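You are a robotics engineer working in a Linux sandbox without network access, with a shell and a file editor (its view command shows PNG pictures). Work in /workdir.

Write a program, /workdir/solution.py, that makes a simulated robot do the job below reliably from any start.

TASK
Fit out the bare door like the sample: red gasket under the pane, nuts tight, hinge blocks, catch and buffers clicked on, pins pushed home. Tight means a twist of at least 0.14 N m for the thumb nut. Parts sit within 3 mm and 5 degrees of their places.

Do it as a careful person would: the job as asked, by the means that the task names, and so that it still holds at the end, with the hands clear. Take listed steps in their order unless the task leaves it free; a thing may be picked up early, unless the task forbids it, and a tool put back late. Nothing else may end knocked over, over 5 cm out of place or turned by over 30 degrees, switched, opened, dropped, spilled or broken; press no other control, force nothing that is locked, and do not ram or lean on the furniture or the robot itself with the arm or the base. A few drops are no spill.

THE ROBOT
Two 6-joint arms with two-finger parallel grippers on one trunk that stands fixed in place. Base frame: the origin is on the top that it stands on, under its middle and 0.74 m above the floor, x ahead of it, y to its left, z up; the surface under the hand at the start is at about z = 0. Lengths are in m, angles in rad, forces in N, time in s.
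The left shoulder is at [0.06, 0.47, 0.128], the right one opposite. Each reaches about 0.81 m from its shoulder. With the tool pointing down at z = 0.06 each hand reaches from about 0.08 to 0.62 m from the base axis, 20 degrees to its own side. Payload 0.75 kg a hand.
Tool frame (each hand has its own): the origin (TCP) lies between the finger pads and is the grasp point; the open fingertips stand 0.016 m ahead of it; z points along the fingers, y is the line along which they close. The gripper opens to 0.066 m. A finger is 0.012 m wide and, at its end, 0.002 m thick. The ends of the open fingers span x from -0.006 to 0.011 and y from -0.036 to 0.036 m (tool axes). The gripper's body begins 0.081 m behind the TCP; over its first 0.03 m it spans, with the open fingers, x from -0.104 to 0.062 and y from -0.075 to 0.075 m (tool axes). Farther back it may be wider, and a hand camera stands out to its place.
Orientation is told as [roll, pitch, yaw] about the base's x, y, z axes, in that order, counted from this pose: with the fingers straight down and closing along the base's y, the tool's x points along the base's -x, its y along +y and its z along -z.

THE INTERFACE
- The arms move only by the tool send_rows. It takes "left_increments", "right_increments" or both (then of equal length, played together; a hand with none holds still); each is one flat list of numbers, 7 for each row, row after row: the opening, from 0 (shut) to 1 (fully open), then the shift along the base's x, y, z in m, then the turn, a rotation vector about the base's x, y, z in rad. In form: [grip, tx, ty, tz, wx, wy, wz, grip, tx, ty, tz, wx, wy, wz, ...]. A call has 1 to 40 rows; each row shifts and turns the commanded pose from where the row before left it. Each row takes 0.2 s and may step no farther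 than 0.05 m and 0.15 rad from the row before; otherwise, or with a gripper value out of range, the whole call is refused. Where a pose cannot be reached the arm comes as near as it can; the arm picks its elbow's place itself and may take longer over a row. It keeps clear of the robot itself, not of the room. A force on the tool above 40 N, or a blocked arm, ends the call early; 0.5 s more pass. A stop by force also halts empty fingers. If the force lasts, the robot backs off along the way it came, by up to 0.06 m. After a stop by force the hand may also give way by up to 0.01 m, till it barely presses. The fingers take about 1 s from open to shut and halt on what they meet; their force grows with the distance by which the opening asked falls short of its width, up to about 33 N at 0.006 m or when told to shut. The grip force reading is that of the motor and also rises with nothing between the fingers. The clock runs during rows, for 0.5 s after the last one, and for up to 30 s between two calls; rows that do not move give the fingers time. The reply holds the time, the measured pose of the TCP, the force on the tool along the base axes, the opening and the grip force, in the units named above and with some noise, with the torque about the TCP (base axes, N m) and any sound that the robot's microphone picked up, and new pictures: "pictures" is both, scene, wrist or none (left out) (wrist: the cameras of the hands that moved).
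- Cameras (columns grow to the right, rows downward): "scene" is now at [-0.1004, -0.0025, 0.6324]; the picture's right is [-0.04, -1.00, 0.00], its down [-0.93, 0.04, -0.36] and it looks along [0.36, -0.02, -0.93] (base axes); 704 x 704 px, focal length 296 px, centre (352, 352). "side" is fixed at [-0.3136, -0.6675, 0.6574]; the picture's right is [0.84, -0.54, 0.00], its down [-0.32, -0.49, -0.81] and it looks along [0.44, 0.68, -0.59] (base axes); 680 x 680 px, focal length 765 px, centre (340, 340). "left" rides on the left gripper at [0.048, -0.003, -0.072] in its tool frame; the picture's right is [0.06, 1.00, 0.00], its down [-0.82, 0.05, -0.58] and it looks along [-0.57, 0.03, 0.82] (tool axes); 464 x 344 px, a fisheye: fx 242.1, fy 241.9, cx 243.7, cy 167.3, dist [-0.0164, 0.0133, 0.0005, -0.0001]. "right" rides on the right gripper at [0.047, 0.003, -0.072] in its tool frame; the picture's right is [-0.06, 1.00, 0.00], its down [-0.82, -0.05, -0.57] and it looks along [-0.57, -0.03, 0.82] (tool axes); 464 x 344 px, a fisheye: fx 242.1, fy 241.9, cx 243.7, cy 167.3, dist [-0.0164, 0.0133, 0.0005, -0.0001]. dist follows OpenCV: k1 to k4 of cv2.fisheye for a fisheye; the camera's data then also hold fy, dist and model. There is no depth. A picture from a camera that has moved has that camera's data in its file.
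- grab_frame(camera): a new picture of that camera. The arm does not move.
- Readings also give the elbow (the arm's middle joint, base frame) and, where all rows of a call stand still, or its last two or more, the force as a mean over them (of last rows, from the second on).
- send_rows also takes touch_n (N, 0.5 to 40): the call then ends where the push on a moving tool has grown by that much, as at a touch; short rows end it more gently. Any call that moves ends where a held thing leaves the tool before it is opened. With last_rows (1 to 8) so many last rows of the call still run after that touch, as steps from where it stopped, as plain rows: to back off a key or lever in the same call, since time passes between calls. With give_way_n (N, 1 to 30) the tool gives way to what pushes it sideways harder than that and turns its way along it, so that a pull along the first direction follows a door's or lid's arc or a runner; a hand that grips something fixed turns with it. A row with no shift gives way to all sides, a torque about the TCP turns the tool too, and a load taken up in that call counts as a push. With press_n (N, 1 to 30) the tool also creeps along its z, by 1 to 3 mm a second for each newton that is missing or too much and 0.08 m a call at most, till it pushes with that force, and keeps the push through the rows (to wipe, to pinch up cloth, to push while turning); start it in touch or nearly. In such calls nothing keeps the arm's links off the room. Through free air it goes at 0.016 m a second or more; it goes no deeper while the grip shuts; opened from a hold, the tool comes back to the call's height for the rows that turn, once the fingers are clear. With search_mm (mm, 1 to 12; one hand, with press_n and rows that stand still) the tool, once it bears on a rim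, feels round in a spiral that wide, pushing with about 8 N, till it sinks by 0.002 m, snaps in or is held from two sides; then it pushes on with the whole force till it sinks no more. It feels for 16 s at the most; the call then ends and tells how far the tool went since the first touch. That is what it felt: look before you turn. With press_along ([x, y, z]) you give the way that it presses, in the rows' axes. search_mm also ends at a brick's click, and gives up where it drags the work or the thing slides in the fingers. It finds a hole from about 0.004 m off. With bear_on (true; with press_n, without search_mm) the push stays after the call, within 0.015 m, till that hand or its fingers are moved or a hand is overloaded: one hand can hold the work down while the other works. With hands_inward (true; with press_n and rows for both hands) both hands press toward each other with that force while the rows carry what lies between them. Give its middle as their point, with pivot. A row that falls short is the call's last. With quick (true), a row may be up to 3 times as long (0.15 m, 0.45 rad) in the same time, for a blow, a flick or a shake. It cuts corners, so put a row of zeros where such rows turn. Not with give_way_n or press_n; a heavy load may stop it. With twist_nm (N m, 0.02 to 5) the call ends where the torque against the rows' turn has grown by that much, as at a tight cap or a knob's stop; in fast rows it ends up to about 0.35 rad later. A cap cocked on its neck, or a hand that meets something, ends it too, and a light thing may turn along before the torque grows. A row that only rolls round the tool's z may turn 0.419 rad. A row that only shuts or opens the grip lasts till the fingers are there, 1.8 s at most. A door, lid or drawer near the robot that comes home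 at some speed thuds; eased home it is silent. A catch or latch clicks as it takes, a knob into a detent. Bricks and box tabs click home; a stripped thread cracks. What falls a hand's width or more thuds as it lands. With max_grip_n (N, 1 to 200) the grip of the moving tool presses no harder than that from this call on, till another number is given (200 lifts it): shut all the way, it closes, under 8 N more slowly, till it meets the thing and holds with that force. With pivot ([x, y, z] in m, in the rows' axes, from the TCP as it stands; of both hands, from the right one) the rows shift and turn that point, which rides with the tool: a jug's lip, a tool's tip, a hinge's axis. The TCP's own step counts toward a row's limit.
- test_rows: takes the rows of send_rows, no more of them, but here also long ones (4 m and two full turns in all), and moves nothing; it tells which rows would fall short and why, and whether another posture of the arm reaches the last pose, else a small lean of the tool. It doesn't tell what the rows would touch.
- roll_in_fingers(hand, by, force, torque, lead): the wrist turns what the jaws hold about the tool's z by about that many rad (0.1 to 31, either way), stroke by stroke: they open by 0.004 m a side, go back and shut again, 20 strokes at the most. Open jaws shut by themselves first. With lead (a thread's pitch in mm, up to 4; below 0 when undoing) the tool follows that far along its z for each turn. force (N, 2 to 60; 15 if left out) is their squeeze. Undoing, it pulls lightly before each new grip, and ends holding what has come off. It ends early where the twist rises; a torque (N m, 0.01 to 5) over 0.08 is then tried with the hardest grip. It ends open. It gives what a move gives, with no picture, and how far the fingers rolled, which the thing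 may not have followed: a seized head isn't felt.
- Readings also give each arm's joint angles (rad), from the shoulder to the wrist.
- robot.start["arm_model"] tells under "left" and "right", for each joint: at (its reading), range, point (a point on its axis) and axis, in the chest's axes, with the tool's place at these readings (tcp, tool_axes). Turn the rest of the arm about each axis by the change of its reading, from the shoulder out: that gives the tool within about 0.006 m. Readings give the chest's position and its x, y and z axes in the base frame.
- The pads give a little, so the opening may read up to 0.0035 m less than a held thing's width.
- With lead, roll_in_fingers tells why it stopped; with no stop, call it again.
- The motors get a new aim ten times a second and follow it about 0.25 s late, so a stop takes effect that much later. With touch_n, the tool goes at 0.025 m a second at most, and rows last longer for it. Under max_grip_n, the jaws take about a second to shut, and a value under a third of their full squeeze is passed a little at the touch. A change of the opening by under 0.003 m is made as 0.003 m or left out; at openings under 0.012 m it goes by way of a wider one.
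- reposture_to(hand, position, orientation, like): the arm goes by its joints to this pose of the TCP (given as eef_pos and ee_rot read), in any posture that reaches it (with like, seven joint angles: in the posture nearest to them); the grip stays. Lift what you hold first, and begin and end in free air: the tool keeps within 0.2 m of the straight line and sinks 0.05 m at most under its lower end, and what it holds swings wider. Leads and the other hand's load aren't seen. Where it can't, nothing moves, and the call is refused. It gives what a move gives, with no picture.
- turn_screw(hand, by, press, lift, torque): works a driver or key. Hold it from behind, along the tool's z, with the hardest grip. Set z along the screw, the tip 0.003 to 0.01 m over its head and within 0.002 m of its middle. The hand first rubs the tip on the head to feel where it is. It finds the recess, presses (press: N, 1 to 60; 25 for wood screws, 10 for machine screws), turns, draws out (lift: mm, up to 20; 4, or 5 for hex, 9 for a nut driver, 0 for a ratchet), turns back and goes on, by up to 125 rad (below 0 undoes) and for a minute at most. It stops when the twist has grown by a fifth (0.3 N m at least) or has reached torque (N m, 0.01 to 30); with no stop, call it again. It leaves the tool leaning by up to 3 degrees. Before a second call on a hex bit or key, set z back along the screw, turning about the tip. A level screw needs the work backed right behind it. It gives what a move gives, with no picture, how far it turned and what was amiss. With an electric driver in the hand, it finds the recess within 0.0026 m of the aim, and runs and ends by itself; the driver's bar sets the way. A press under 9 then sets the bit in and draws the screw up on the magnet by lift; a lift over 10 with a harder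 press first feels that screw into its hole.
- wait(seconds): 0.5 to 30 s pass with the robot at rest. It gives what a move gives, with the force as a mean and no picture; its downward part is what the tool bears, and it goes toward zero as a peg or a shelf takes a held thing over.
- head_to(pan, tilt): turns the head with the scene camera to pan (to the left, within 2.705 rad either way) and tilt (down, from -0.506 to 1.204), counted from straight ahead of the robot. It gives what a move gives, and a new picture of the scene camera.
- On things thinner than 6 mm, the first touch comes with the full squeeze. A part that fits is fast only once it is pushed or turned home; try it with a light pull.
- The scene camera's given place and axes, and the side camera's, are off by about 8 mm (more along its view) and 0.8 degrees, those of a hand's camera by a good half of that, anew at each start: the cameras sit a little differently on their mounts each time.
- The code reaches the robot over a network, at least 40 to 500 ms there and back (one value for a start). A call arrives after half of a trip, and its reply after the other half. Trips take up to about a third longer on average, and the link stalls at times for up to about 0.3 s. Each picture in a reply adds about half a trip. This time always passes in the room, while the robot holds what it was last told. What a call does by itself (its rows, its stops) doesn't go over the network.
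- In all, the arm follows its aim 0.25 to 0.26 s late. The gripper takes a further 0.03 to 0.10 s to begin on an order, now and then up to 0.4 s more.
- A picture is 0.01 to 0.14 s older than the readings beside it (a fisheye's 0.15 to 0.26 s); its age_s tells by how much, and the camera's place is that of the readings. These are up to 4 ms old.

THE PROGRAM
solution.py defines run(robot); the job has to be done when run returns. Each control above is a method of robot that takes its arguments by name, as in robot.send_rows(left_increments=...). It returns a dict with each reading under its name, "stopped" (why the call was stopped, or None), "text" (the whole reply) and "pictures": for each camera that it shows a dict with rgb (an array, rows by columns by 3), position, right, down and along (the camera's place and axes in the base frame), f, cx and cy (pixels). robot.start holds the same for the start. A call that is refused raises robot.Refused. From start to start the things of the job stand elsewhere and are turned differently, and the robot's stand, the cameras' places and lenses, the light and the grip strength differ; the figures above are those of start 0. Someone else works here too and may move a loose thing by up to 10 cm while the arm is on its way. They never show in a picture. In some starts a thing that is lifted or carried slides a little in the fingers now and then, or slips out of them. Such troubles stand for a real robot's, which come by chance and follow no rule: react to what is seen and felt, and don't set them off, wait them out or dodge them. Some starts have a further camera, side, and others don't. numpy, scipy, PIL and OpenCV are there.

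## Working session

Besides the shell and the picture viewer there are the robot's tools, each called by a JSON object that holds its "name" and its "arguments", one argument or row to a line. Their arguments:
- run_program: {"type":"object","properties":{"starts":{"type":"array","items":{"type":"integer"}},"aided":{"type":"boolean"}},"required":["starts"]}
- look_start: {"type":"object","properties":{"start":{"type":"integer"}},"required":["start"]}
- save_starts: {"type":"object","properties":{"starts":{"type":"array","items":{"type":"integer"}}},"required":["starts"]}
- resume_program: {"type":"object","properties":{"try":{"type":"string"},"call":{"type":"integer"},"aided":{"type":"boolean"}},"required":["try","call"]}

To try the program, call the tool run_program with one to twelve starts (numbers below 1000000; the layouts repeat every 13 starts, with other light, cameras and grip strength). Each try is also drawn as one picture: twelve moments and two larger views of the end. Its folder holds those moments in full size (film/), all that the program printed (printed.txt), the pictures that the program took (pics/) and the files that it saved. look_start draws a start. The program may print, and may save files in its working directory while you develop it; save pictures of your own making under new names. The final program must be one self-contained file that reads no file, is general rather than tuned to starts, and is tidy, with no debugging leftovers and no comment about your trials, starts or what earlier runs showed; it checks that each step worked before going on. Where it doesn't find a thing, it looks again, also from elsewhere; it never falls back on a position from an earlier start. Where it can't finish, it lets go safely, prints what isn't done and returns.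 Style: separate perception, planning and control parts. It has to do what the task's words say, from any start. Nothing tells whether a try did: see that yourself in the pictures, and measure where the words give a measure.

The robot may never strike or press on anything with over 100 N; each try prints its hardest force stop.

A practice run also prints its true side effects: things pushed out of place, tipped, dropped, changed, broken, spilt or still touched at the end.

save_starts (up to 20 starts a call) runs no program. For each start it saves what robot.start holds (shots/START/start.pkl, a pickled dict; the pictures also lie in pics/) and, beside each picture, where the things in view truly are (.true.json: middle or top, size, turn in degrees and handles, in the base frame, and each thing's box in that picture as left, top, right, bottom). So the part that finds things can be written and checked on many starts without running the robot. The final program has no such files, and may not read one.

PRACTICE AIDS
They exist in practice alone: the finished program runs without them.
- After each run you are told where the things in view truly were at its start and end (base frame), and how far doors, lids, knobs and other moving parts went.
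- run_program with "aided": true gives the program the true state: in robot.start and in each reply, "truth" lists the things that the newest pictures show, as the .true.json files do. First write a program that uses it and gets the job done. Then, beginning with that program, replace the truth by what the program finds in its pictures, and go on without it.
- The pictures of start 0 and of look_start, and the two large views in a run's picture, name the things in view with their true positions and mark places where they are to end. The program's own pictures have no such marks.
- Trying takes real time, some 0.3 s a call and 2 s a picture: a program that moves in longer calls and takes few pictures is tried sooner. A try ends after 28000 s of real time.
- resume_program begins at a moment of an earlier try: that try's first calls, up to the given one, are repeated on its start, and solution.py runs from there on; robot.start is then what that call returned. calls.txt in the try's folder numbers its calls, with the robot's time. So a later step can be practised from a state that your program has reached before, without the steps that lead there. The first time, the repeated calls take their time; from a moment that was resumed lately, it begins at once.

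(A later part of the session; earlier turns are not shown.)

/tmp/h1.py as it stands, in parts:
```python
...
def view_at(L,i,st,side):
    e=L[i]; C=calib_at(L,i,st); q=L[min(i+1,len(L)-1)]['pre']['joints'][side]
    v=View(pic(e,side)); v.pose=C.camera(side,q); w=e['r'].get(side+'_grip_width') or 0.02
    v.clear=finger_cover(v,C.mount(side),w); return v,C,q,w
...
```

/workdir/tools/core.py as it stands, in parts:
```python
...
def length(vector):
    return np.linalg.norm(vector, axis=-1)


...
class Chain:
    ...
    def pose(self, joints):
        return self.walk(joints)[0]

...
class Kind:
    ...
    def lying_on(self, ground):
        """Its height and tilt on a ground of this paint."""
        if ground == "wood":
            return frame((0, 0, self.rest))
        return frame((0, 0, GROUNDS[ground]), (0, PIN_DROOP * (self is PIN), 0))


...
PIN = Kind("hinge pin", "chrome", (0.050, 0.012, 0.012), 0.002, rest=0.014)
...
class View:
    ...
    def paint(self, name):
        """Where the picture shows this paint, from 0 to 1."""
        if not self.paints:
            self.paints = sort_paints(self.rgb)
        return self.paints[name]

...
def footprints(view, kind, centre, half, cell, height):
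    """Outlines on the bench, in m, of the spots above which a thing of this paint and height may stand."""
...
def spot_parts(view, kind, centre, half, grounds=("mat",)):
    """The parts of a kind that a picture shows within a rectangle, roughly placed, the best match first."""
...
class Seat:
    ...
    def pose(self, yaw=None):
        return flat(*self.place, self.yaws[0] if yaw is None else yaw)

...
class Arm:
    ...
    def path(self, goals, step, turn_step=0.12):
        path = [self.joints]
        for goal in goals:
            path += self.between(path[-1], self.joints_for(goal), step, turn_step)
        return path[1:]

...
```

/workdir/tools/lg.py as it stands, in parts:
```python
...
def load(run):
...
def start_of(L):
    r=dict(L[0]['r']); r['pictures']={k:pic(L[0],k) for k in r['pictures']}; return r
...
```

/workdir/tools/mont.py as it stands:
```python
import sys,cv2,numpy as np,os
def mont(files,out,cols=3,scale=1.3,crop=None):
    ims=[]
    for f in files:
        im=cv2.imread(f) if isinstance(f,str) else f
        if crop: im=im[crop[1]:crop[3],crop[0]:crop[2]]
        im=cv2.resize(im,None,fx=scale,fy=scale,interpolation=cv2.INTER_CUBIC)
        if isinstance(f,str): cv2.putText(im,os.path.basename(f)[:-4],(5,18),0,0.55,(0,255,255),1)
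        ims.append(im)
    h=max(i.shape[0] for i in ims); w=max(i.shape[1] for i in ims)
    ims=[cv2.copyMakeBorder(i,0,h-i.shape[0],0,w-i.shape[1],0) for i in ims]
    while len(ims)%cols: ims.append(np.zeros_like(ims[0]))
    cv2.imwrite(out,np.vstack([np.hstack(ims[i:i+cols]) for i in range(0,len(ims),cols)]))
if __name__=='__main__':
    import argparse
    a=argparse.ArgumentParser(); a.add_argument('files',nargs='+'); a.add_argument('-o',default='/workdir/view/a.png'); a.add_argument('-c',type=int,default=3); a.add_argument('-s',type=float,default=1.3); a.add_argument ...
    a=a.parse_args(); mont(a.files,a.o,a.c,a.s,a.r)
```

```bash
cd /workdir; sed -n 1,260p src/60_skills.py
```

```text
# ======================================================================================================
# Control: looking about
# ======================================================================================================

class Lookout:
    """Takes the cameras to where they see the door and the parts."""

    # Places (ahead, to the arm's side, up) and turns from which a hand learns where it truly is.
    TOUR = ((0, 0.05, 0.10, -1.4), (-0.02, 0.03, 0.11, -2.8), (0, 0.07, 0.08, 1.3), (0.03, 0.09, 0.07, 0),
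            (-0.02, 0.04, 0.07, -0.7))

    def __init__(self, rig):
        self.rig, self.calibration = rig, rig.calibration
        for arm in rig.arms:
            arm.park()
        picture = self.scene()
        self.door_from_scene(View(picture))
        for arm in rig.arms:
            self.tour(arm)
        self.bench = Bench(picture, self.calibration.door)

    def scene(self):
        return self.rig.robot.grab_frame(camera="scene")["pictures"]["scene"]

    def door_from_scene(self, view):
        door, score = search_door(view, (0.2, 0), (0.2, 0.25), np.radians(np.arange(-180, 0, 3)))
        note('scene door', score, door[:2, 3] * 1e3, np.degrees(yaw_of(door)))  #DEV
        self.calibration.assume(self.calibration.DOOR, door, 0.01, 0.06)

    def over_door(self, arm, ahead, aside, height, yaw):
        side, shoulder = np.sign(arm.chain.shoulder[1]), arm.chain.shoulder[:2]
        offset = self.calibration.door[:2, 3] + [ahead, side * aside] - shoulder
        return hand_pose(*(shoulder + unit(offset) * min(length(offset), 0.53)), height, side * yaw)

    def tour(self, arm):
        view = arm.look(self.over_door(arm, 0, 0.04, 0.15, 0))
        self.calibration.learn_fingers(view, arm.side, arm.width)
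        view.pose = self.calibration.camera(arm.side, arm.joints)
        if not self.search_door(arm, view):
            self.find_door(arm)
        for place in self.TOUR:
            goal = self.over_door(arm, *place)
            if arm.can_follow([goal], arm.opening):
                self.see_door(arm, arm.look(goal), (16, 8, 4, 3))
        self.feel_floor(arm)
        arm.park()

    def feel_floor(self, arm):
        """Touch the door's floor, to learn how far the fingertips truly reach."""
        def goal():
            spot = min(apply(self.calibration.door, [(u, 0.02, FLOOR_Z) for u in (-0.08, 0.08)]),
                       key=lambda place: length(place - arm.chain.shoulder))
            return hand_pose(*spot, arm.heading(spot)) @ frame(-FINGERTIPS)

        arm.opening = 0.04
        if arm.can_follow([hover(goal()), goal()], 0) and self.see_door(arm, arm.look(hover(goal()), raised(goal(), 0.03))):
            arm.grip(0)
            if arm.touch(raised(goal(), 0.002)):
                arm.overhang = -arm.miss(goal())[2]
            note('OVERHANG', arm.side, '%.1f' % (arm.overhang * 1e3))  #DEV
            arm.move(raised(goal(), 0.025), step=0.01)

    def see_door(self, arm, view, reaches=(8, 4, 3)):
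        """Sharpen the door's pose from a hand's picture. False if the door is not where it was."""
        before = inverse(self.calibration.door) @ arm.pose  #DEV
        open_view = view.without(arm.grasp.kind, arm.pose @ arm.held) if arm.grasp else view
        fit = self.calibration.learn_door(open_view, arm.side, arm.joints, reaches)
        note('  door', 'ok' if fit else 'REJECTED', fs(self.calibration.last), gap(before, inverse(self.calibration.door) @ arm.pose) * 1e3)  #DEV
        view.pose = self.calibration.camera(arm.side, arm.joints)
        return fit is not None

    def search_door(self, arm, view):
        door = self.calibration.door
        seen, score = search_door(view, door[:2, 3], (0.06, 0.06), yaw_of(door) + np.radians(np.arange(-16, 17, 2)))
        note('  search door %.2f' % score, gap(door, seen) * 1e3)  #DEV
        if score < 0.15:
            return False
        self.calibration.learn_roughly(arm.side, arm.joints, seen)
        view.pose = self.calibration.camera(arm.side, arm.joints)
        return self.see_door(arm, view, (16, 8, 4, 3))

    def find_door(self, arm):
        """Look for the door anew from above; if need be, with the head's camera first."""
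        for attempt, yaw in enumerate((0, -0.8, 0.5)):
            if attempt:
                arm.park()
                self.door_from_scene(View(self.scene()))
            self.calibration.doubt(self.calibration.DOOR, 0.02, 0.12)
            if self.search_door(arm, arm.look(hover(arm.pose, max(arm.pose[2, 3], 0.1)),
                                              self.over_door(arm, 0, 0.04, 0.15, yaw))):
                return
        raise Trouble("the door is not to be found")

    def survey(self):
        for arm in self.rig.arms:
            arm.park()
        self.bench.update(self.scene(), self.calibration.door)

    def locate(self, arm, view, part):
        """The part where a hand's picture truly shows it near its supposed pose, or None."""
        kind, calibration = part.kind, self.calibration
        calibration.assume(calibration.PART, part.pose, 0.004, 1e-4 if kind.round else 0.1)
        lie = inverse(calibration.place(calibration.PART)) @ part.pose
        fit = calibration.learn_part(view, arm.side, arm.joints, kind, lie)
        pose = calibration.place(calibration.PART) @ lie
        note('  locate', kind.name, part.ground, fs(fit), gap(part.pose, pose) * 1e3)  #DEV
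        view.pose = calibration.camera(arm.side, arm.joints)
        return Part(kind, pose, part.ground) if fit and fit.share > 0.5 else None

    def spot(self, arm, view, kind, near):
        """The loose part of a kind that a hand's picture shows closest to a place, or None."""
        door = self.calibration.door
        grounds = ("mat", "steel", "green") if on_door(door, near, 0.1) else ("mat",)
        parts = spot_parts(view, kind, near[:2], (0.12, 0.12), grounds)
        for part in sorted(parts, key=lambda part: length((part.pose[:3, 3] - near)[:2])):
            place = part.pose[:3, 3]
            seated = any(seat.kind is kind and length(apply(door, seat.place) - place) < 0.015 for seat in self.rig.done)
            if not seated and on_door(door, place) == (part.ground in ("steel", "green")):
                part = self.locate(arm, view, part)
                if part:
                    return part
        return None


# ======================================================================================================
# Control: handling the parts
# ======================================================================================================

class Lost(Trouble):
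    """The part is not where it was thought to be."""


class Fitter:
    """Picks parts up and brings them to their seats."""

    GASKET_GRIPS = (0.033, 0.045)   # the gasket gives way, so it is held by width: on its way, and going in

    # Offsets, along and across, at which a part is tried on its guides, one after the other.
    TRIALS = [(0, 0), (0, 0)] + [(radius * np.cos(angle), radius * np.sin(angle))
                                 for radius, count in ((0.0011, 6), (0.002, 7))
                                 for angle in 2 * np.pi * (np.arange(count) * 0.43 + radius)]

    def __init__(self, rig, lookout):
        self.rig, self.lookout, self.calibration = rig, lookout, rig.calibration
        self.stand = lookout.bench.stand

    # ---- picking up ----------------------------------------------------------------------------------

    def close_in(self, arm, part):
        """Bring the open hand over a part, following it if it is moved. Gives the part and the grasp."""
        kind = part.kind
        for _ in range(4):
            arm.opening, place = FULL_OPENING, part.pose[:3, 3]
            plan = plan_grasp(arm, self.stand, part, height=0.11)
            if not plan:
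                raise Trouble(f"the {kind.name} is out of reach")
            view = arm.look(*plan[1])
            part = self.lookout.spot(arm, view, kind, place)
            if not part:
                view = arm.look(self.lookout_pose(arm, place))
                part = self.lookout.spot(arm, view, kind, place)
            if not part:
                raise Lost(f"the {kind.name} is not where it was seen")
            plan = plan_grasp(arm, self.stand, part, view)
            if not plan:
                raise Lost(f"the {kind.name} is out of reach")
            grasp, route = plan
            note('  grasp turn %.0f lean %.1f crowd %.2f' % (np.degrees(grasp.turn), grasp.lean, crowding(view, part, grasp)), len(route))  #DEV
            arm.opening = grasp.opening
            above = raised(part.pose @ grasp.tool, max(kind.size[2] - kind.tips + 0.012, 0.025))
            found = self.lookout.locate(arm, arm.look(*route, above), part)
            if found:
                return found, grasp
        raise Lost(f"the {kind.name} cannot be made out")

    @staticmethod
    def lookout_pose(arm, place):
        """A pose high above a place, as near as the arm gets."""
        offset = place[:2] - arm.chain.shoulder[:2]
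        spot = arm.chain.shoulder[:2] + unit(offset) * np.clip(length(offset), 0.18, 0.5)
        spot = unit(spot) * max(length(spot), 0.14)
        return hand_pose(*spot, 0.21, yaw_of(arm.pose @ FINGERS_DOWN))

    def take(self, arm, part):
        self.rig.other(arm).park()
        self.rig.robot.tag = 'take ' + part.kind.name; note('TAKE', arm.side, part.kind.name, part.pose[:3, 3] * 1e3)  #DEV
        part, grasp = self.close_in(arm, part)
        kind, goal = part.kind, raised(part.pose @ grasp.tool, arm.overhang)
        arm.aim(goal, FINGERTIPS, 0.005 * UP)
        arm.steer(FINGERTIPS, goal)
        if abs(arm.miss(goal)[2]) > 0.001:
            arm.steer(FINGERTIPS, goal)
        arm.grip(self.GASKET_GRIPS[0] if kind is GASKET else 0)
        note('  gripped w %.1f' % (arm.width * 1e3), 'miss', arm.miss(goal) * 1e3, 'F', arm.force)  #DEV
        planned = inverse(grasp.tool)
        arm.held = nudged(planned, gap(planned, inverse(arm.pose) @ part.pose) * [1, 0, 1, 0, 1, 0])
        if kind.round:
            arm.held = arm.held @ flat(0, 0, 0, grasp.turn)
        arm.grasp = grasp
        self.lookout.bench.forget(part)
        self.check_hold(arm, arm.look(raised(arm.pose, 0.015), hover(arm.pose), step=0.02), doubt=4)

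    def check_hold(self, arm, view, doubt=1):
        """See that the part is still in the hand, and how it lies there."""
        def fit(slide, tilt, reaches):
            along_pads = np.abs(arm.held[:3, :3].T)
            spread = np.r_[along_pads @ [slide, 0.0002 * doubt, slide], along_pads @ [0.005, tilt, 0.005 * doubt]]
            return fit_pose(view, shape, arm.pose @ arm.held, spread, reaches)

        kind = arm.grasp.kind
        shape = replace(kind, size=(kind.size[0], arm.width, kind.size[2])) if kind is GASKET else kind
        still, slid = fit(0.00025 * doubt, 0.005 * doubt, (4, 3, 2)), fit(0.004, 0.15, (14, 7, 4, 2))
        note('  held', *('| %s %s' % (fs(f).split(' ', 4)[:4], f.values * 1e3 if f else '') for f in (still, slid)), 'w %.1f' % (arm.width * 1e3))  #DEV
        if arm.width < 0.6 * arm.grasp.width or (kind is GASKET and not (still or slid)):
            raise Lost(f"the {kind.name} is not in the hand")
        if slid and slid.share > 0.8 and (not still or still.surprise > 25 or slid.share > still.share + 0.15):
            note('  SLID')  #DEV
            arm.held = arm.held @ nudged(np.eye(4), slid.values)
        elif still and still.share > 0.8:
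            arm.held = arm.held @ nudged(np.eye(4), still.values)

    # ---- setting down --------------------------------------------------------------------------------

    def goal(self, arm, pose):
        """The tool's pose that has the held part at a pose in the door's frame."""
        return self.calibration.door @ pose @ inverse(arm.held)

    def present(self, arm, seat, short, yaw=None):
        """Bring the part to a shift short of its seat, looking at the door and the part on the way. Gives the seat's pose."""
        self.rig.robot.tag = 'place ' + seat.kind.name; note('PLACE', arm.side, seat)  #DEV
        for _ in range(3):
            plan = plan_seating(arm, self.stand, self.calibration.door, seat, arm.held)
            if not plan:
                raise Trouble(f"the {arm.side} hand cannot bring the {seat}")
            pose = seat.pose(plan[0])
            near = pose @ frame(short)
            if self.glance(arm, *plan[1][:-1], hover(self.goal(arm, near))) and self.glance(arm, self.goal(arm, near)):
                return pose
            self.lookout.find_door(arm)
        raise Trouble("the door cannot be made out")

    def glance(self, arm, *goals):
        view = arm.look(*goals, step=0.03 if len(goals) > 1 else 0.015)
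        seen = self.lookout.see_door(arm, view)
        self.check_hold(arm, view)
        return seen

    def short_of(self, arm, pose):
        """The held part's place in the frame of its seat."""
        return (inverse(self.calibration.door @ pose) @ arm.pose @ arm.held)[:3, 3]

    def enter(self, arm, seat, pose):
        """Lower the part onto its guides, trying beside the spot until it goes in."""
        foot, depth = arm.held[:3, 3], min(0.45 * seat.entry, 0.0035)
        for number, trial in enumerate(self.TRIALS):
            if number and number % 5 == 0:
                self.calibration.doubt(self.calibration.DOOR, 0.001, 0.01)
                self.glance(arm, self.goal(arm, pose @ frame((0, 0, seat.entry + 0.01))))
```

```bash
cd /workdir; sed -n 260,480p src/60_skills.py; cat src/70_job.py
```

```text
                self.glance(arm, self.goal(arm, pose @ frame((0, 0, seat.entry + 0.01))))
            rim = self.goal(arm, pose @ frame((*trial, seat.entry)))
            if number % 5 == 0:
                arm.aim(rim, foot, 0.003 * UP)
            else:
                arm.steer(foot, raised(rim, 0.003))
            entered = arm.sink(foot, raised(rim, -depth))
            note('  enter', np.array(trial) * 1e3, 'at', self.short_of(arm, pose) * 1e3, 'tilt', arm.miss(rim)[3:] * 1e3, 'F', arm.force)  #DEV
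            if entered:
                return
        raise Trouble(f"the {seat} does not go in")

    def lower(self, arm, pose):
        """Lower the part until it rests."""
        for _ in range(8):
            height = self.short_of(arm, pose)[2]
            arm.move(self.goal(arm, raised(pose, max(height - 0.007, -0.002))), step=0.003)
            note('  lower', self.short_of(arm, pose) * 1e3, 'F', arm.force)  #DEV
            now = self.short_of(arm, pose)[2]
            if now < 0 or (height - now < 0.001 and height < 0.004):
                return
            if height - now < 0.001 and arm.force[2] > 8:
                break
        raise Trouble(f"the {arm.grasp.kind.name} sticks on its way down")

    def let_go(self, arm, spare=0.008):
        """Open the fingers a little, lift them and look down at the door."""
        opening, arm.grasp = arm.grasp.width + spare, None
        arm.grip(opening)
        view = arm.look(raised(arm.pose, 0.02), hover(arm.pose, 0.09), step=0.012)
        self.calibration.doubt(self.calibration.DOOR, 0.002, 0.015)
        if self.lookout.see_door(arm, view, (16, 8, 4, 3)):
            return view
        self.lookout.find_door(arm)
        return arm.view()

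    def check_seat(self, view, seat, pose):
        fit = fit_pose(view, seat.kind, self.calibration.door @ pose, [0.002, 0.002, 0.002, 0.03, 0.03, 0.03], (8, 4, 2))
        note('  SEATED', fs(fit), fit.values * 1e3 if fit else '')  #DEV

    def lay(self, arm, seat):
        """Lay the gasket, the pane or a glazing bar in."""
        pose = self.present(arm, seat, (0, 0, max(seat.entry + 0.007, STUD_Z + 0.006 - seat.place[2])))
        if seat.kind is GASKET:
            arm.grip(self.GASKET_GRIPS[1])
            self.glance(arm, arm.pose)
        self.enter(arm, seat, pose)
        self.lower(arm, pose)
        self.calibration.window_open = False
        self.check_seat(self.let_go(arm, 0.005 if seat.kind is GASKET else 0.008), seat, pose)

    def snaps(self, arm, forces):
        """Press down, harder each time, until a snap is heard."""
        for force in forces:
            if "snap" in str(self.rig.sounds):
                break
            arm.press(force)
            note('  press', force, 'z %.1f' % (1e3 * arm.pose[2, 3]), 'F', arm.force)  #DEV
        arm.press(1)
        return "snap" in str(self.rig.sounds)

    def click(self, arm, seat):
        """Press a hinge block, the catch or a buffer on until it snaps; if need be, from above with shut fingers."""
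        pose = self.present(arm, seat, (0, 0, 0.018))
        self.rig.sounds.clear()
        self.enter(arm, seat, pose)
        snapped = self.snaps(arm, (15, 21))
        note('  relaxed', self.short_of(arm, pose) * 1e3, 'F', arm.force, snapped)  #DEV
        self.check_seat(self.let_go(arm, 0.007), seat, pose)
        if not snapped:
            top = apply(self.calibration.door @ pose, (0, 0, seat.kind.size[2] + 0.001 + arm.overhang))
            arm.grip(0)
            arm.touch(hand_pose(*top, yaw_of(arm.pose @ FINGERS_DOWN)) @ frame(-FINGERTIPS))
            snapped = self.snaps(arm, (21, 27, 33))
            note('  pressed from above', snapped)  #DEV
            arm.move(raised(arm.pose, 0.015), hover(arm.pose), step=0.015)
        if not snapped:
            raise Trouble(f"the {seat} does not snap on")

    def pass_on(self, arm, taker):
        """Lay the part on the pane for the taker. Gives it as it lies there."""
        kind = arm.grasp.kind
        seat = passing_seat(kind, self.calibration.door, (arm, taker))
        pose = self.present(arm, seat, (0, 0, 0.026))
        self.lower(arm, pose)
        lying = arm.pose @ arm.held
        self.let_go(arm, 0.01)
        return Part(kind, flat(*lying[:2, 3], 0, yaw_of(lying)) @ kind.lying_on("green"), "green")

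    # ---- nuts ----------------------------------------------------------------------------------------

    def screw(self, arm, seat):
        """Run a nut down its stud, stroke by stroke, and tighten it."""
        def say(text): note('  ', text, (inverse(self.calibration.door @ seat.pose()) @ arm.pose @ frame((0, 0, TIP)))[:3, 3] * 1e3, 'lean', arm.pose[:2, 2] * 1e3, 'roll %.2f' % arm.roll, 'F', arm.force, 'Tz %.3f' % -arm.torque[2], 'w %.1f' % (arm.width * 1e3))  #DEV
        self.present(arm, seat, (0, 0, 0.02))
        first, last = plan_stroke(arm, self.stand)
        note('  stroke %.2f %.2f' % (first, last))  #DEV
        if last - first < 1.5:
            raise Trouble(f"there is no room to turn the {seat}")
        arm.roll_to(min(first + 2.6, last), still=1)
        arm.find_axis(first)
        pose = seat.pose(yaw_of(inverse(self.calibration.door) @ arm.pose @ arm.held))
        self.glance(arm, self.goal(arm, raised(pose, 0.02)))
        self.enter(arm, seat, pose)
        arm.sink(arm.held[:3, 3], self.goal(arm, raised(pose, 0.002)))
        say('rests')  #DEV
        step, grip = [(0.41, 200), (0.2, 200), (0.41, 12)][START % 3]
        for _ in range(int(60 / (last - first))):
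            reply = arm.roll_to(last, step, twist_nm=0.1)
            say('turned')  #DEV
            if reply["stopped"]:
                break
            arm.follow([arm.joints])
            arm.grip(NUT.size[0] + 0.008)
            self.centre_on(arm, seat, arm.roll_to(first, still=2, pictures="wrist"))
            arm.opening = 0
            arm.send([arm.STILL], max_grip_n=grip)
            say('regripped')  #DEV
        for _ in range(12):
            arm.roll_to(arm.roll + 0.02, still=2)
            say('tighten')  #DEV
            if -arm.torque[2] > 0.3:
                break
        arm.send([arm.STILL], max_grip_n=200)
        arm.roll_to(arm.roll - 0.01)
        self.check_seat(self.let_go(arm, 0.007), seat, pose)

    def centre_on(self, arm, seat, reply):
        """Bring the open fingers round the nut again, wherever the door has crept."""
        self.calibration.doubt(self.calibration.DOOR, 0.001, 0.01)
        self.lookout.see_door(arm, arm.view(reply))
        tips = apply(self.calibration.door, seat.place) + UP * (0.005 + arm.overhang)
        goal = hand_pose(*tips, yaw_of(arm.pose @ FINGERS_DOWN)) @ frame((0, 0, -TIP))
        for _ in range(2):
            miss = arm.miss(goal)
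            note('    centre', miss * 1e3)  #DEV
            if length(miss[:2]) > 0.0006 or abs(miss[2]) > 0.0015:
                arm.steer(np.array([0, 0, TIP]), goal)

    # ---- pins ----------------------------------------------------------------------------------------

    def hold_door(self, arm, seat, other):
        """Press the door down, by its other hinge block, while a pin is pushed."""
        door = self.calibration.door
        spot = apply(door, (-np.sign(seat.place[0]) * 0.098, seat.place[1], FLOOR_Z + BLOCK.size[2]))
        plan = plan_hold(arm, self.stand, spot, other)
        if not plan:
            raise Trouble("no hand can hold the door down")
        goal, route = plan
        arm.opening = 0
        self.lookout.see_door(arm, arm.look(*route, raised(goal, 0.02)))
        goal = self.calibration.door @ inverse(door) @ goal
        arm.touch(raised(goal, arm.overhang))
        note('  helper miss', arm.miss(goal) * 1e3, 'F', arm.force)  #DEV
        arm.press(24, rows=10, bear_on=True)
        note('  helper miss', arm.miss(goal) * 1e3, 'F', arm.force)  #DEV

    def start_pin(self, arm, seat, pose):
        """Find the hole with the pin's tip, and push the pin in as far as the fingers let it."""
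        tip = apply(arm.held, (PIN_TIP, 0, PIN.size[2] / 2))
        for trial in self.TRIALS:
            along = (self.calibration.door @ pose)[:3, 0]
            rim = self.goal(arm, pose @ frame((-seat.entry, *trial)))
            arm.aim(rim, tip, -0.004 * along)
            arm.steer(tip, frame(-0.002 * along) @ rim)
            note('  pin before', np.array(trial) * 1e3, arm.miss(rim, tip) * 1e3, 'F', arm.force)  #DEV
            arm.steer(tip, frame(0.005 * along) @ rim)
            note('  pin touch', arm.miss(rim, tip) * 1e3, 'F', arm.force)  #DEV
            for force in (6, 12, 18):
                arm.press(force, along, rows=8)
                note('  pin press', force, arm.miss(rim, tip) * 1e3, 'F', arm.force, 'helper', self.rig.other(arm).force)  #DEV
            arm.press(1, along)
            note('  pin relaxed', arm.miss(rim, tip) * 1e3, 'F', arm.force)  #DEV
            self.glance(arm, arm.pose)
            if self.short_of(arm, pose)[0] > 0.006 - seat.entry:
                return
            arm.move(frame(-0.007 * along) @ rim, step=0.004)
        raise Trouble(f"the {seat} does not go in")

    def push(self, arm, seat):
        """Put a pin into its hinge block and push it home from behind its head."""
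        helper = self.rig.other(arm)
        pose = self.present(arm, seat, (-seat.entry - 0.006, 0, 0))
        self.hold_door(helper, seat, self.goal(arm, pose @ frame((-seat.entry, 0, 0))))
        self.glance(arm, arm.pose)
        self.start_pin(arm, seat, pose)
        short = self.short_of(arm, pose)[0]
        self.let_go(arm)
        arm.opening = 0
        door = self.calibration.door
        along = (door @ pose)[:3, 0]
        home = door @ pose @ flat(-0.031, 0, arm.overhang) @ Grasp(PIN).tool
        behind = frame((short - 0.005) * along) @ home
        arm.move(raised(behind, 0.018), step=0.02)
        arm.aim(behind, FINGERTIPS, 0.005 * UP)
        arm.steer(FINGERTIPS, behind)
        note('  behind', arm.miss(behind) * 1e3, 'F', arm.force)  #DEV
        arm.view()  #DEV
        for force in (12, 18, 24):
            arm.press(force, along, rows=10)
            note('  home press', force, arm.miss(home) * 1e3, 'F', arm.force, 'helper', helper.force)  #DEV
        arm.press(1, along)
        note('  relaxed', arm.miss(home) * 1e3, 'F', arm.force)  #DEV
        arm.view()  #DEV
        back = frame(-0.005 * along) @ arm.pose
        arm.opening = 0.03
        helper.press(1)
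        helper.move(raised(helper.pose, 0.03), step=0.012)
        arm.opening = 0
        arm.move(back, raised(back, 0.03), step=0.008)
        arm.opening = 0.04
        view = arm.look(hover(back), step=0.02)
        self.calibration.doubt(self.calibration.DOOR, 0.002, 0.015)
        self.lookout.see_door(arm, view, (16, 8, 4, 3))
        self.check_seat(view, seat, pose)


# ======================================================================================================
# The job
# ======================================================================================================

class Job:
    """Goes through the seats in their order, and tries again where a step fails."""

    TRIES = 5

    def __init__(self, rig):
        self.rig, self.calibration = rig, rig.calibration
        self.lookout = Lookout(rig)
        self.fitter = Fitter(rig, self.lookout)
        self.stray = None   # a part that has left the hand, about where it fell

    def nearest_arm(self, place):
        return min(self.rig.arms, key=lambda arm: length(place[:2] - arm.chain.shoulder[:2]))

    def choose(self, kind):
        """The loose part of a kind that is easiest to get at."""
        def cost(part):
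            arm = self.nearest_arm(part.pose[:3, 3])
            return min(awkwardness(arm, self.fitter.stand, part.pose @ grasp.tool) for grasp in grasps_of(kind))

        if self.stray:
            stray, self.stray = self.stray, None
            return stray
        for _ in range(2):
            parts = [part for part in self.lookout.bench.parts if part.kind is kind]
            if parts:
                return min(parts, key=cost)
            self.lookout.survey()
        return Part(kind, self.calibration.door, "steel")

    def fetch(self, seat):
        """Get a part into a hand that can bring it to the seat. Gives that arm."""
        arm = next((arm for arm in self.rig.arms if arm.grasp), None)
        if not arm:
            part = self.choose(seat.kind)
            arm = self.nearest_arm(part.pose[:3, 3])
            self.fitter.take(arm, part)
        for _ in range(3):
            if arm.grasp.final and plan_seating(arm, self.fitter.stand, self.calibration.door, seat, arm.held):
                return arm
            if seat.kind in (GASKET, PANE, BAR):
                break
            taker = self.nearest_arm(apply(self.calibration.door, seat.place))
            part, arm = self.fitter.pass_on(arm, taker), taker
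            self.fitter.take(arm, part)
        raise Trouble(f"no hand can bring the {seat}")

    def regroup(self):
        """After a failed step: lift the hands, and see what they hold and what lies where."""
        for arm in self.rig.arms:
            here = arm.pose
            view = arm.look(hover(here, max(here[2, 3], 0.1)), step=0.015)
            if arm.grasp:
                try:
                    self.fitter.check_hold(arm, view)
                except Lost:
                    place = apply(here, arm.held[:3, 3])
                    self.stray = Part(arm.grasp.kind, flat(*place[:2], 0, yaw_of(here @ arm.held)), "mat")
                    arm.grasp = None
        if not any(arm.grasp for arm in self.rig.arms):
            self.lookout.survey()

    def fit(self, seat):
        fitter = self.fitter
        skill = {NUT: fitter.screw, PIN: fitter.push, BLOCK: fitter.click, CATCH: fitter.click,
                 BUFFER: fitter.click}.get(seat.kind, fitter.lay)
        for _ in range(self.TRIES):
            try:
                skill(self.fetch(seat), seat)
                self.rig.done.append(seat)
                return
            except Trouble as trouble:
                note('TROUBLE', trouble)  #DEV
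                print(f"{seat}: {trouble}")
                self.regroup()
        raise Trouble(f"the {seat} could not be fitted")
```

```bash
cd /workdir; cat exp/j2.py; cat tools/devtail.py; cat tools/build.py; cat tools/lg.py; cat tools/pics.py; cat /tmp/h1.py; ls runs tools exp
```

```text
def run(robot):
    global SPY
    SPY = spy = Spy(robot); rig = Rig(spy); spy.rig = rig
    try:
        job = Job(rig)
        job.TRIES = 3
        note('stand', np.array(job.fitter.stand) * 1e3, [(p.kind.name, p.pose[:2, 3].round(3).tolist()) for p in job.lookout.bench.parts])
        seats = SEATS[:6] if START in (0, 1, 2) else SEATS[:2] + SEATS[8:10] + SEATS[15:]
        for seat in seats:
            job.fit(seat)
        job.lookout.survey()
    except Exception:
        note(traceback.format_exc())
# ---------------------------------------------------------------- development only
import os, pickle, time, re, traceback
np.set_printoptions(precision=1, suppress=True, linewidth=200, floatmode='fixed', sign=' ')
START = int(re.search(r'start(\d+)', os.getcwd()).group(1)) if re.search(r'start(\d+)', os.getcwd()) else -1


class Spy:
    """Logs the calls."""
    def __init__(self, robot):
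        self.inner, self.start, self.Refused = robot, robot.start, robot.Refused
        self.count, self.rig, self.t, self.truth, self.tag = 0, None, robot.start.get('t', 0), robot.start.get('truth'), ''
        self.file = open('log.pkl', 'wb'); self.notes = open('notes.txt', 'w')
        self.dump(dict(n=0, name='start', r=self.strip(robot.start)))

    def strip(self, r):
        r = dict(r)
        r['pictures'] = {k: {a: b for a, b in v.items() if a != 'rgb'} for k, v in (r.get('pictures') or {}).items()}
        return r

    def dump(self, e):
        pickle.dump(e, self.file); self.file.flush()

    def note(self, *a):
        print('[%d %.0fs]' % (self.count, self.t), *a, file=self.notes, flush=True)

    def __getattr__(self, name):
        f = getattr(self.inner, name)
        def call(**kw):
            self.count += 1
            pre = None
            if self.rig:
                c = self.rig.calibration
                pre = dict(state=c.state.copy(), cov=c.covariance.astype(np.float64).copy(), window=c.window_open,
                           joints={s: a.joints.copy() for s, a in ((a.side, a) for a in self.rig.arms)},
                           slack={a.side: a.slack.copy() for a in self.rig.arms}, held={a.side: None if a.grasp is None else (a.grasp.kind.name, a.held.copy()) for a in self.rig.arms})
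            try:
                r = f(**kw)
            except self.Refused as e:
                self.note('REFUSED', name, str(e)[:300]); raise
            self.t = r.get('t', self.t)
            if r.get('truth'): self.truth = r['truth']
            self.dump(dict(n=self.count, name=name, kw=kw, r=self.strip(r), pre=pre, tag=self.tag))
            extra = [l for l in r.get('text', '').split('\n') if not re.match(r'(t:|left_|right_|left joints|right joints|chest|head pan|taken|every row|picture|stops so far)', l)]
            if r.get('stopped') or (extra and name != 'test_rows'):
                self.note('  >', name, 'STOP:' + str(r['stopped'])[:200] if r.get('stopped') else '', ' | '.join(extra)[:400])
            return r
        return call


SPY = None
def note(*a): SPY.note(*a)
def fs(f): return 'NONE' if not f else 'sur %.0f share %.2f %s' % (f.surprise, f.share, ' '.join('%d/%d' % x for x in zip(f.support, f.shown) if x[1] or x[0]))
import sys,glob,re
src=''.join(open(f).read() for f in sorted(glob.glob('/workdir/src/*.py')))
clean=''.join(l for l in src.splitlines(True) if not l.rstrip().endswith('#DEV'))
open('/workdir/tools/core.py','w').write(clean)
if len(sys.argv)>1: src+='\n\n'+open('/workdir/tools/devtail.py').read()+''.join('\n\n'+open(f).read() for f in sys.argv[1:])
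else: src=clean
open('/workdir/solution.py','w').write(src); compile(src,'solution.py','exec')
import sys,pickle,glob,os; sys.path.insert(0,'/workdir/tools')
from core import *
np.set_printoptions(precision=1,suppress=True,linewidth=220,floatmode='fixed',sign=' ')
def load(run):
    L=[]; f=open(f'/workdir/runs/{run}/log.pkl','rb')
    while True:
        try: L.append(pickle.load(f))
        except (EOFError,pickle.UnpicklingError): break
    files=sorted(glob.glob(f'/workdir/runs/{run}/pics/*.png'),key=lambda p:int(os.path.basename(p).split('_')[0]))
    by={}
    for p in files: by.setdefault(os.path.basename(p)[:-4].split('_')[1],[]).append(p)
    cnt={}
    for e in L:
        for k,v in e['r']['pictures'].items():
            i=cnt.get(k,0); cnt[k]=i+1
            v['file']=by[k][i] if i<len(by.get(k,[])) else None
    return L
def pic(e,cam):
    v=dict(e['r']['pictures'][cam]); v['rgb']=cv2.imread(v['file'])[...,::-1]; return v
def start_of(L):
    r=dict(L[0]['r']); r['pictures']={k:pic(L[0],k) for k in r['pictures']}; return r
def joints_of(ch,r,h): return ch.solve(read_pose(r,h),np.array(r[h+'_joint angles'])[Chain.MOVING])
def calib_at(L,i,st=None):
    """calibration as it was before call i+1 (after learning from picture i)"""
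    C=Calibration(st or start_of(L)); p=L[min(i+1,len(L)-1)]['pre']; C.state=p['state'].copy(); C.covariance=p['cov'].copy(); C.window_open=p['window']; return C
from lg import *
from mont import mont
import argparse
a=argparse.ArgumentParser(); a.add_argument('items',nargs='+'); a.add_argument('-c',type=int,default=4); a.add_argument('-s',type=float,default=0.9); a.add_argument('-r',type=int,nargs=4); a.add_argument('-g',type=float,default=0.8)
a=a.parse_args(); ims=[]
for it in a.items:
    run,sel=it.split(':'); L=load(run.replace('_','_start') if 'start' not in run else run)
    want=set()
    for s in sel.split(','):
        lo,_,hi=s.partition('-'); want|=set(range(int(lo),int(hi or lo)+1))
    for e in L:
        if e['n'] in want:
            for k,v in e['r']['pictures'].items():
                im=cv2.imread(v['file']); im=(255*(im/255.)**a.g).astype(np.uint8)
                if k=='scene': im=im[170:514,120:584]
                if a.r: im=im[a.r[1]:a.r[3],a.r[0]:a.r[2]]
                im=cv2.resize(im,None,fx=a.s,fy=a.s,interpolation=cv2.INTER_CUBIC); cv2.putText(im,f"{run}:{e['n']}",(3,im.shape[0]-5),0,0.5,(0,255,255),1); ims.append(im)
mont(ims,'/workdir/view/a.png',min(a.c,len(ims)),1.0)
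from lg import *
import core
KN={k.name:k for k in KINDS}
def view_at(L,i,st,side):
    e=L[i]; C=calib_at(L,i,st); q=L[min(i+1,len(L)-1)]['pre']['joints'][side]
    v=View(pic(e,side)); v.pose=C.camera(side,q); w=e['r'].get(side+'_grip_width') or 0.02
    v.clear=finger_cover(v,C.mount(side),w); return v,C,q,w
if __name__=='__main__':
  old=View.level
  def new(self,name):
    if name=='brass': return self.rgb[...,0]-self.rgb[...,2]
    return old(self,name)
  for run in sys.argv[2:]:
    L=load(run); st=start_of(L)
    for i,e in enumerate(L):
        for side in SIDES:
            if i and side in e['r']['pictures'] and e['pre']['held'][side] and e['name']=='send_rows':
                name,held=e['pre']['held'][side]; kind=KN[name]
                if sys.argv[1] not in name: continue
                v,C,q,w=view_at(L,i,st,side); T=C.tool(side,q)
                if kind is GASKET: kind=replace(kind,size=(kind.size[0],w,kind.size[2]))
                ap=np.abs(held[:3,:3].T); out=''
                for lev in ((old,new) if kind is NUT else (old,)):
                  View.level=lev
                  for slide,tilt,re in ((0.0005,0.01,(4,3,2)),(0.004,0.15,(14,7,4,2))):
                    f=fit_pose(v,kind,T@held,np.r_[ap@[slide,0.0004,slide],ap@[0.01,tilt,0.015]],re)
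                    out+=' | '+('NONE' if not f else 'sur %2.0f %3d/%3d %s'%(f.surprise,f.support.sum(),f.shown.sum(),(f.values*1e3)[[0,1,2,3,4]]))
                print(run[-6:],e['n'],name[:9],out)
exp:
e1.py
e1run.py
e2.py
e3.py
e4.py
j1.py
j2.py

runs:
002_start0
003_start0
003_start1
003_start2
004_start0
004_start15
004_start18
004_start25
004_start7
004_start9
005_start0
005_start1
005_start2
005_start3
005_start4
005_start5
006_start0
006_start1
006_start2
006_start4
006_start5
006_start7
007_start0
007_start1
007_start2
007_start3
008_start0
008_start1
008_start2
009_start0
009_start1
009_start2
009_start3
009_start4
009_start5
010_start0
010_start1
010_start2
010_start3
010_start4
010_start5

tools:
__pycache__
build.py
core.py
devtail.py
kin.py
lg.py
lint.py
mont.py
paintview.py
pics.py
probe.py
vis.py
```

View /workdir/start0/pics/000_scene.png

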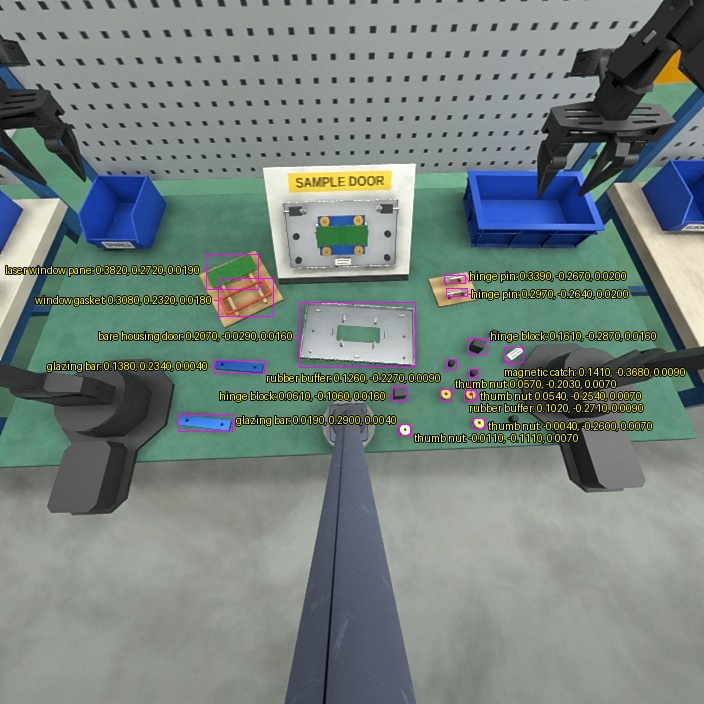

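```bash
cd /workdir; tail -30 runs/010_start4/notes.txt | cut -c1-250; ./py tools/pics.py 010_4:188-199 -s 1.0 -c 3
```

```text
[179 306s]   gripped w 17.6 miss [ 1.4  0.5  0.8  0.0 -6.0 -1.7] F [-0.5 -1.6  3.2]
[180 308s]   held | ['sur', '3', 'share', '0.97'] [ -0.0   0.2   0.0  -3.8  -0.3 -27.3] | ['sur', '3', 'share', '0.97'] [ -0.1   0.2   0.1  -3.8  -0.4 -27.4] w 17.6
[181 308s] PLACE right hinge block at (98, 52) mm on the door
[183 311s]   door ok sur 1 share 0.94 68/69 22/34 89/91 40/40 [-0.1  0.5 -0.1  0.2  0.2  4.8]
[183 311s]   held | ['sur', '0', 'share', '0.99'] [-0.0 -0.1 -0.1 -1.5  0.9 -0.7] | ['sur', '0', 'share', '0.99'] [ 0.3 -0.1 -0.7 -1.9  3.7 -1.7] w 17.6
[184 312s]   door ok sur 2 share 0.95 69/69 24/34 93/94 30/30 [ 0.2 -0.5 -0.8  0.3  0.5  1.1]
[184 312s]   held | ['sur', '1', 'share', '0.70'] [ 0.2 -0.0  0.1  0.1  1.0  1.0] | ['sur', '0', 'share', '0.71'] [ 0.3 -0.0 -0.2 -0.3  1.4  1.0] w 17.6
[186 315s]     dip 5.6: 0.95 [-0.3 -0.7  1.2] F [-2.0 -2.9  4.4]
[187 316s]     dip 5.6: 1.05 [ 0.2  0.1 -4.7] F [-1.4 -4.3  4.5]
[187 316s]   enter [ 0.0  0.0] at [ 0.1 -0.2 -0.8] tilt [ 6.4  1.4 -4.9] F [-1.4 -4.3  4.5]
[188 318s]   press 15 z 33.3 F [-3.2 -7.9 16.5]
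[189 320s]   > send_rows  heard: snap
[189 320s]   press 21 z 32.5 F [-2.2 -6.4 20.2]
[190 323s]   relaxed [ 0.4 -0.6 -1.8] F [-1.7 -2.9  1.5] True
[192 326s]   door ok sur 1 share 0.96 69/69 30/41 124/124 43/43 [-0.0  0.9  0.0 -1.2 -0.6 -1.4]
[192 326s]   SEATED sur 0 share 0.66 80/81 2/25 34/81 24/25 [-0.3 -0.6 -0.7  1.1  2.9  4.7]
[192 326s] TAKE right hinge pin [ 353.2 -192.9   14.0]
[195 332s] TROUBLE the hinge pin is not where it was seen
[199 343s] TAKE right hinge pin [ 353.2 -192.9   14.0]
[202 354s] TROUBLE the hinge pin is not where it was seen
[206 365s] TAKE right hinge pin [ 353.2 -193.0   14.0]
[209 376s] TROUBLE the hinge pin is not where it was seen
[213 387s] Traceback (most recent call last):
  File "solution.py", line 1824, in run
    job.fit(seat)
    ~~~~~~~^^^^^^
  File "solution.py", line 1758, in fit
    raise Trouble(f"the {seat} could not be fitted")
<run_path>.Trouble: the hinge pin at (-80, 52) mm on the door could not be fitted
```

View /workdir/view/a.png

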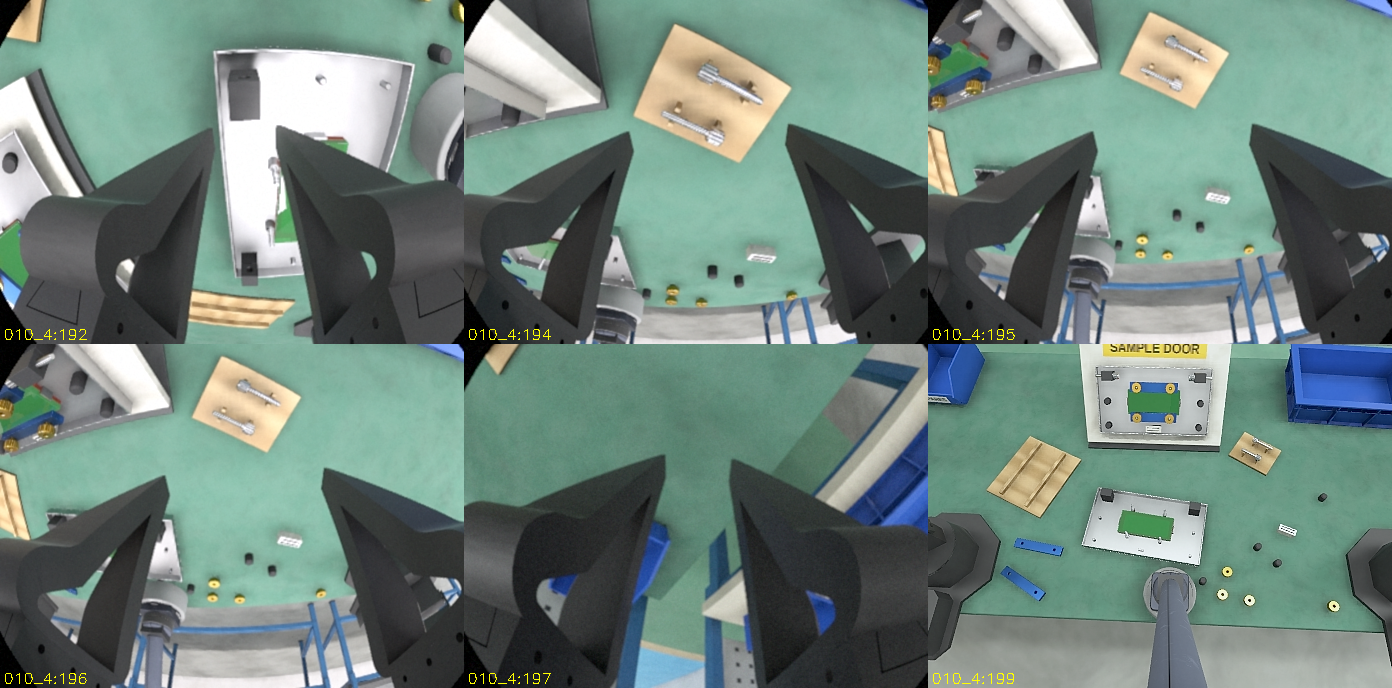

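```bash
cd /workdir; python3 tools/build.py exp/j2.py; cat > /tmp/p1.py <<'E'
import sys; sys.path.insert(0,'/tmp')
from h1 import *
from mont import mont
ims=[]
for run,ns in (('010_start4',(194,195)),):
  L=load(run); st=start_of(L)
  for n in ns:
    i=[k for k,e in enumerate(L) if e['n']==n][0]
    v,C,q,w=view_at(L,i,st,'right')
    centre=np.array([0.353,-0.193])
    blur=length(v.pose[:3,3]-np.r_[centre,0])/v.focal[0]; cell=float(np.clip(blur/2,0.0005,0.001)); glare=1.6*blur
    lie=PIN.lying_on('wood')
    for o in footprints(v,PIN,centre,np.array([0.06,0.06]),cell,lie[2,3]):
        m,s,a=cv2.minAreaRect((1e3*o).astype(np.float32)); size=np.array(PIN.size[:2])
        print(n,np.array(m),np.array(s),'misfit %.1f'%length((np.sort(s)[::-1]/1e3+cell-glare-size)/(0.0012+blur+0.04*size)))
    print(spot_parts(v,PIN,centre,(0.12,0.12)))
    for p in ('chrome','wood'):
        ims.append(cv2.resize((v.paint(p)[10:180,150:340,None]*np.array([255,255,255])).astype(np.uint8),None,fx=2.5,fy=2.5,interpolation=0))
    ims.append(cv2.resize(v.rgb[10:180,150:340,::-1].astype(np.uint8),None,fx=2.5,fy=2.5))
mont(ims,'/workdir/view/a.png',3,1.0)
E
./py /tmp/p1.py
```

```text
194 [ 391.0 -216.3] [ 86.6   2.1] misfit 9.9
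194 [ 368.1 -211.2] [ 51.1  13.1] misfit 0.2
194 [ 336.8 -180.9] [ 52.0  13.3] misfit 0.4
194 [ 356.9 -194.5] [ 96.2  73.5] misfit 27.0
[]
195 [ 355.7 -194.9] [ 99.3  80.7] misfit 25.9
[]
```

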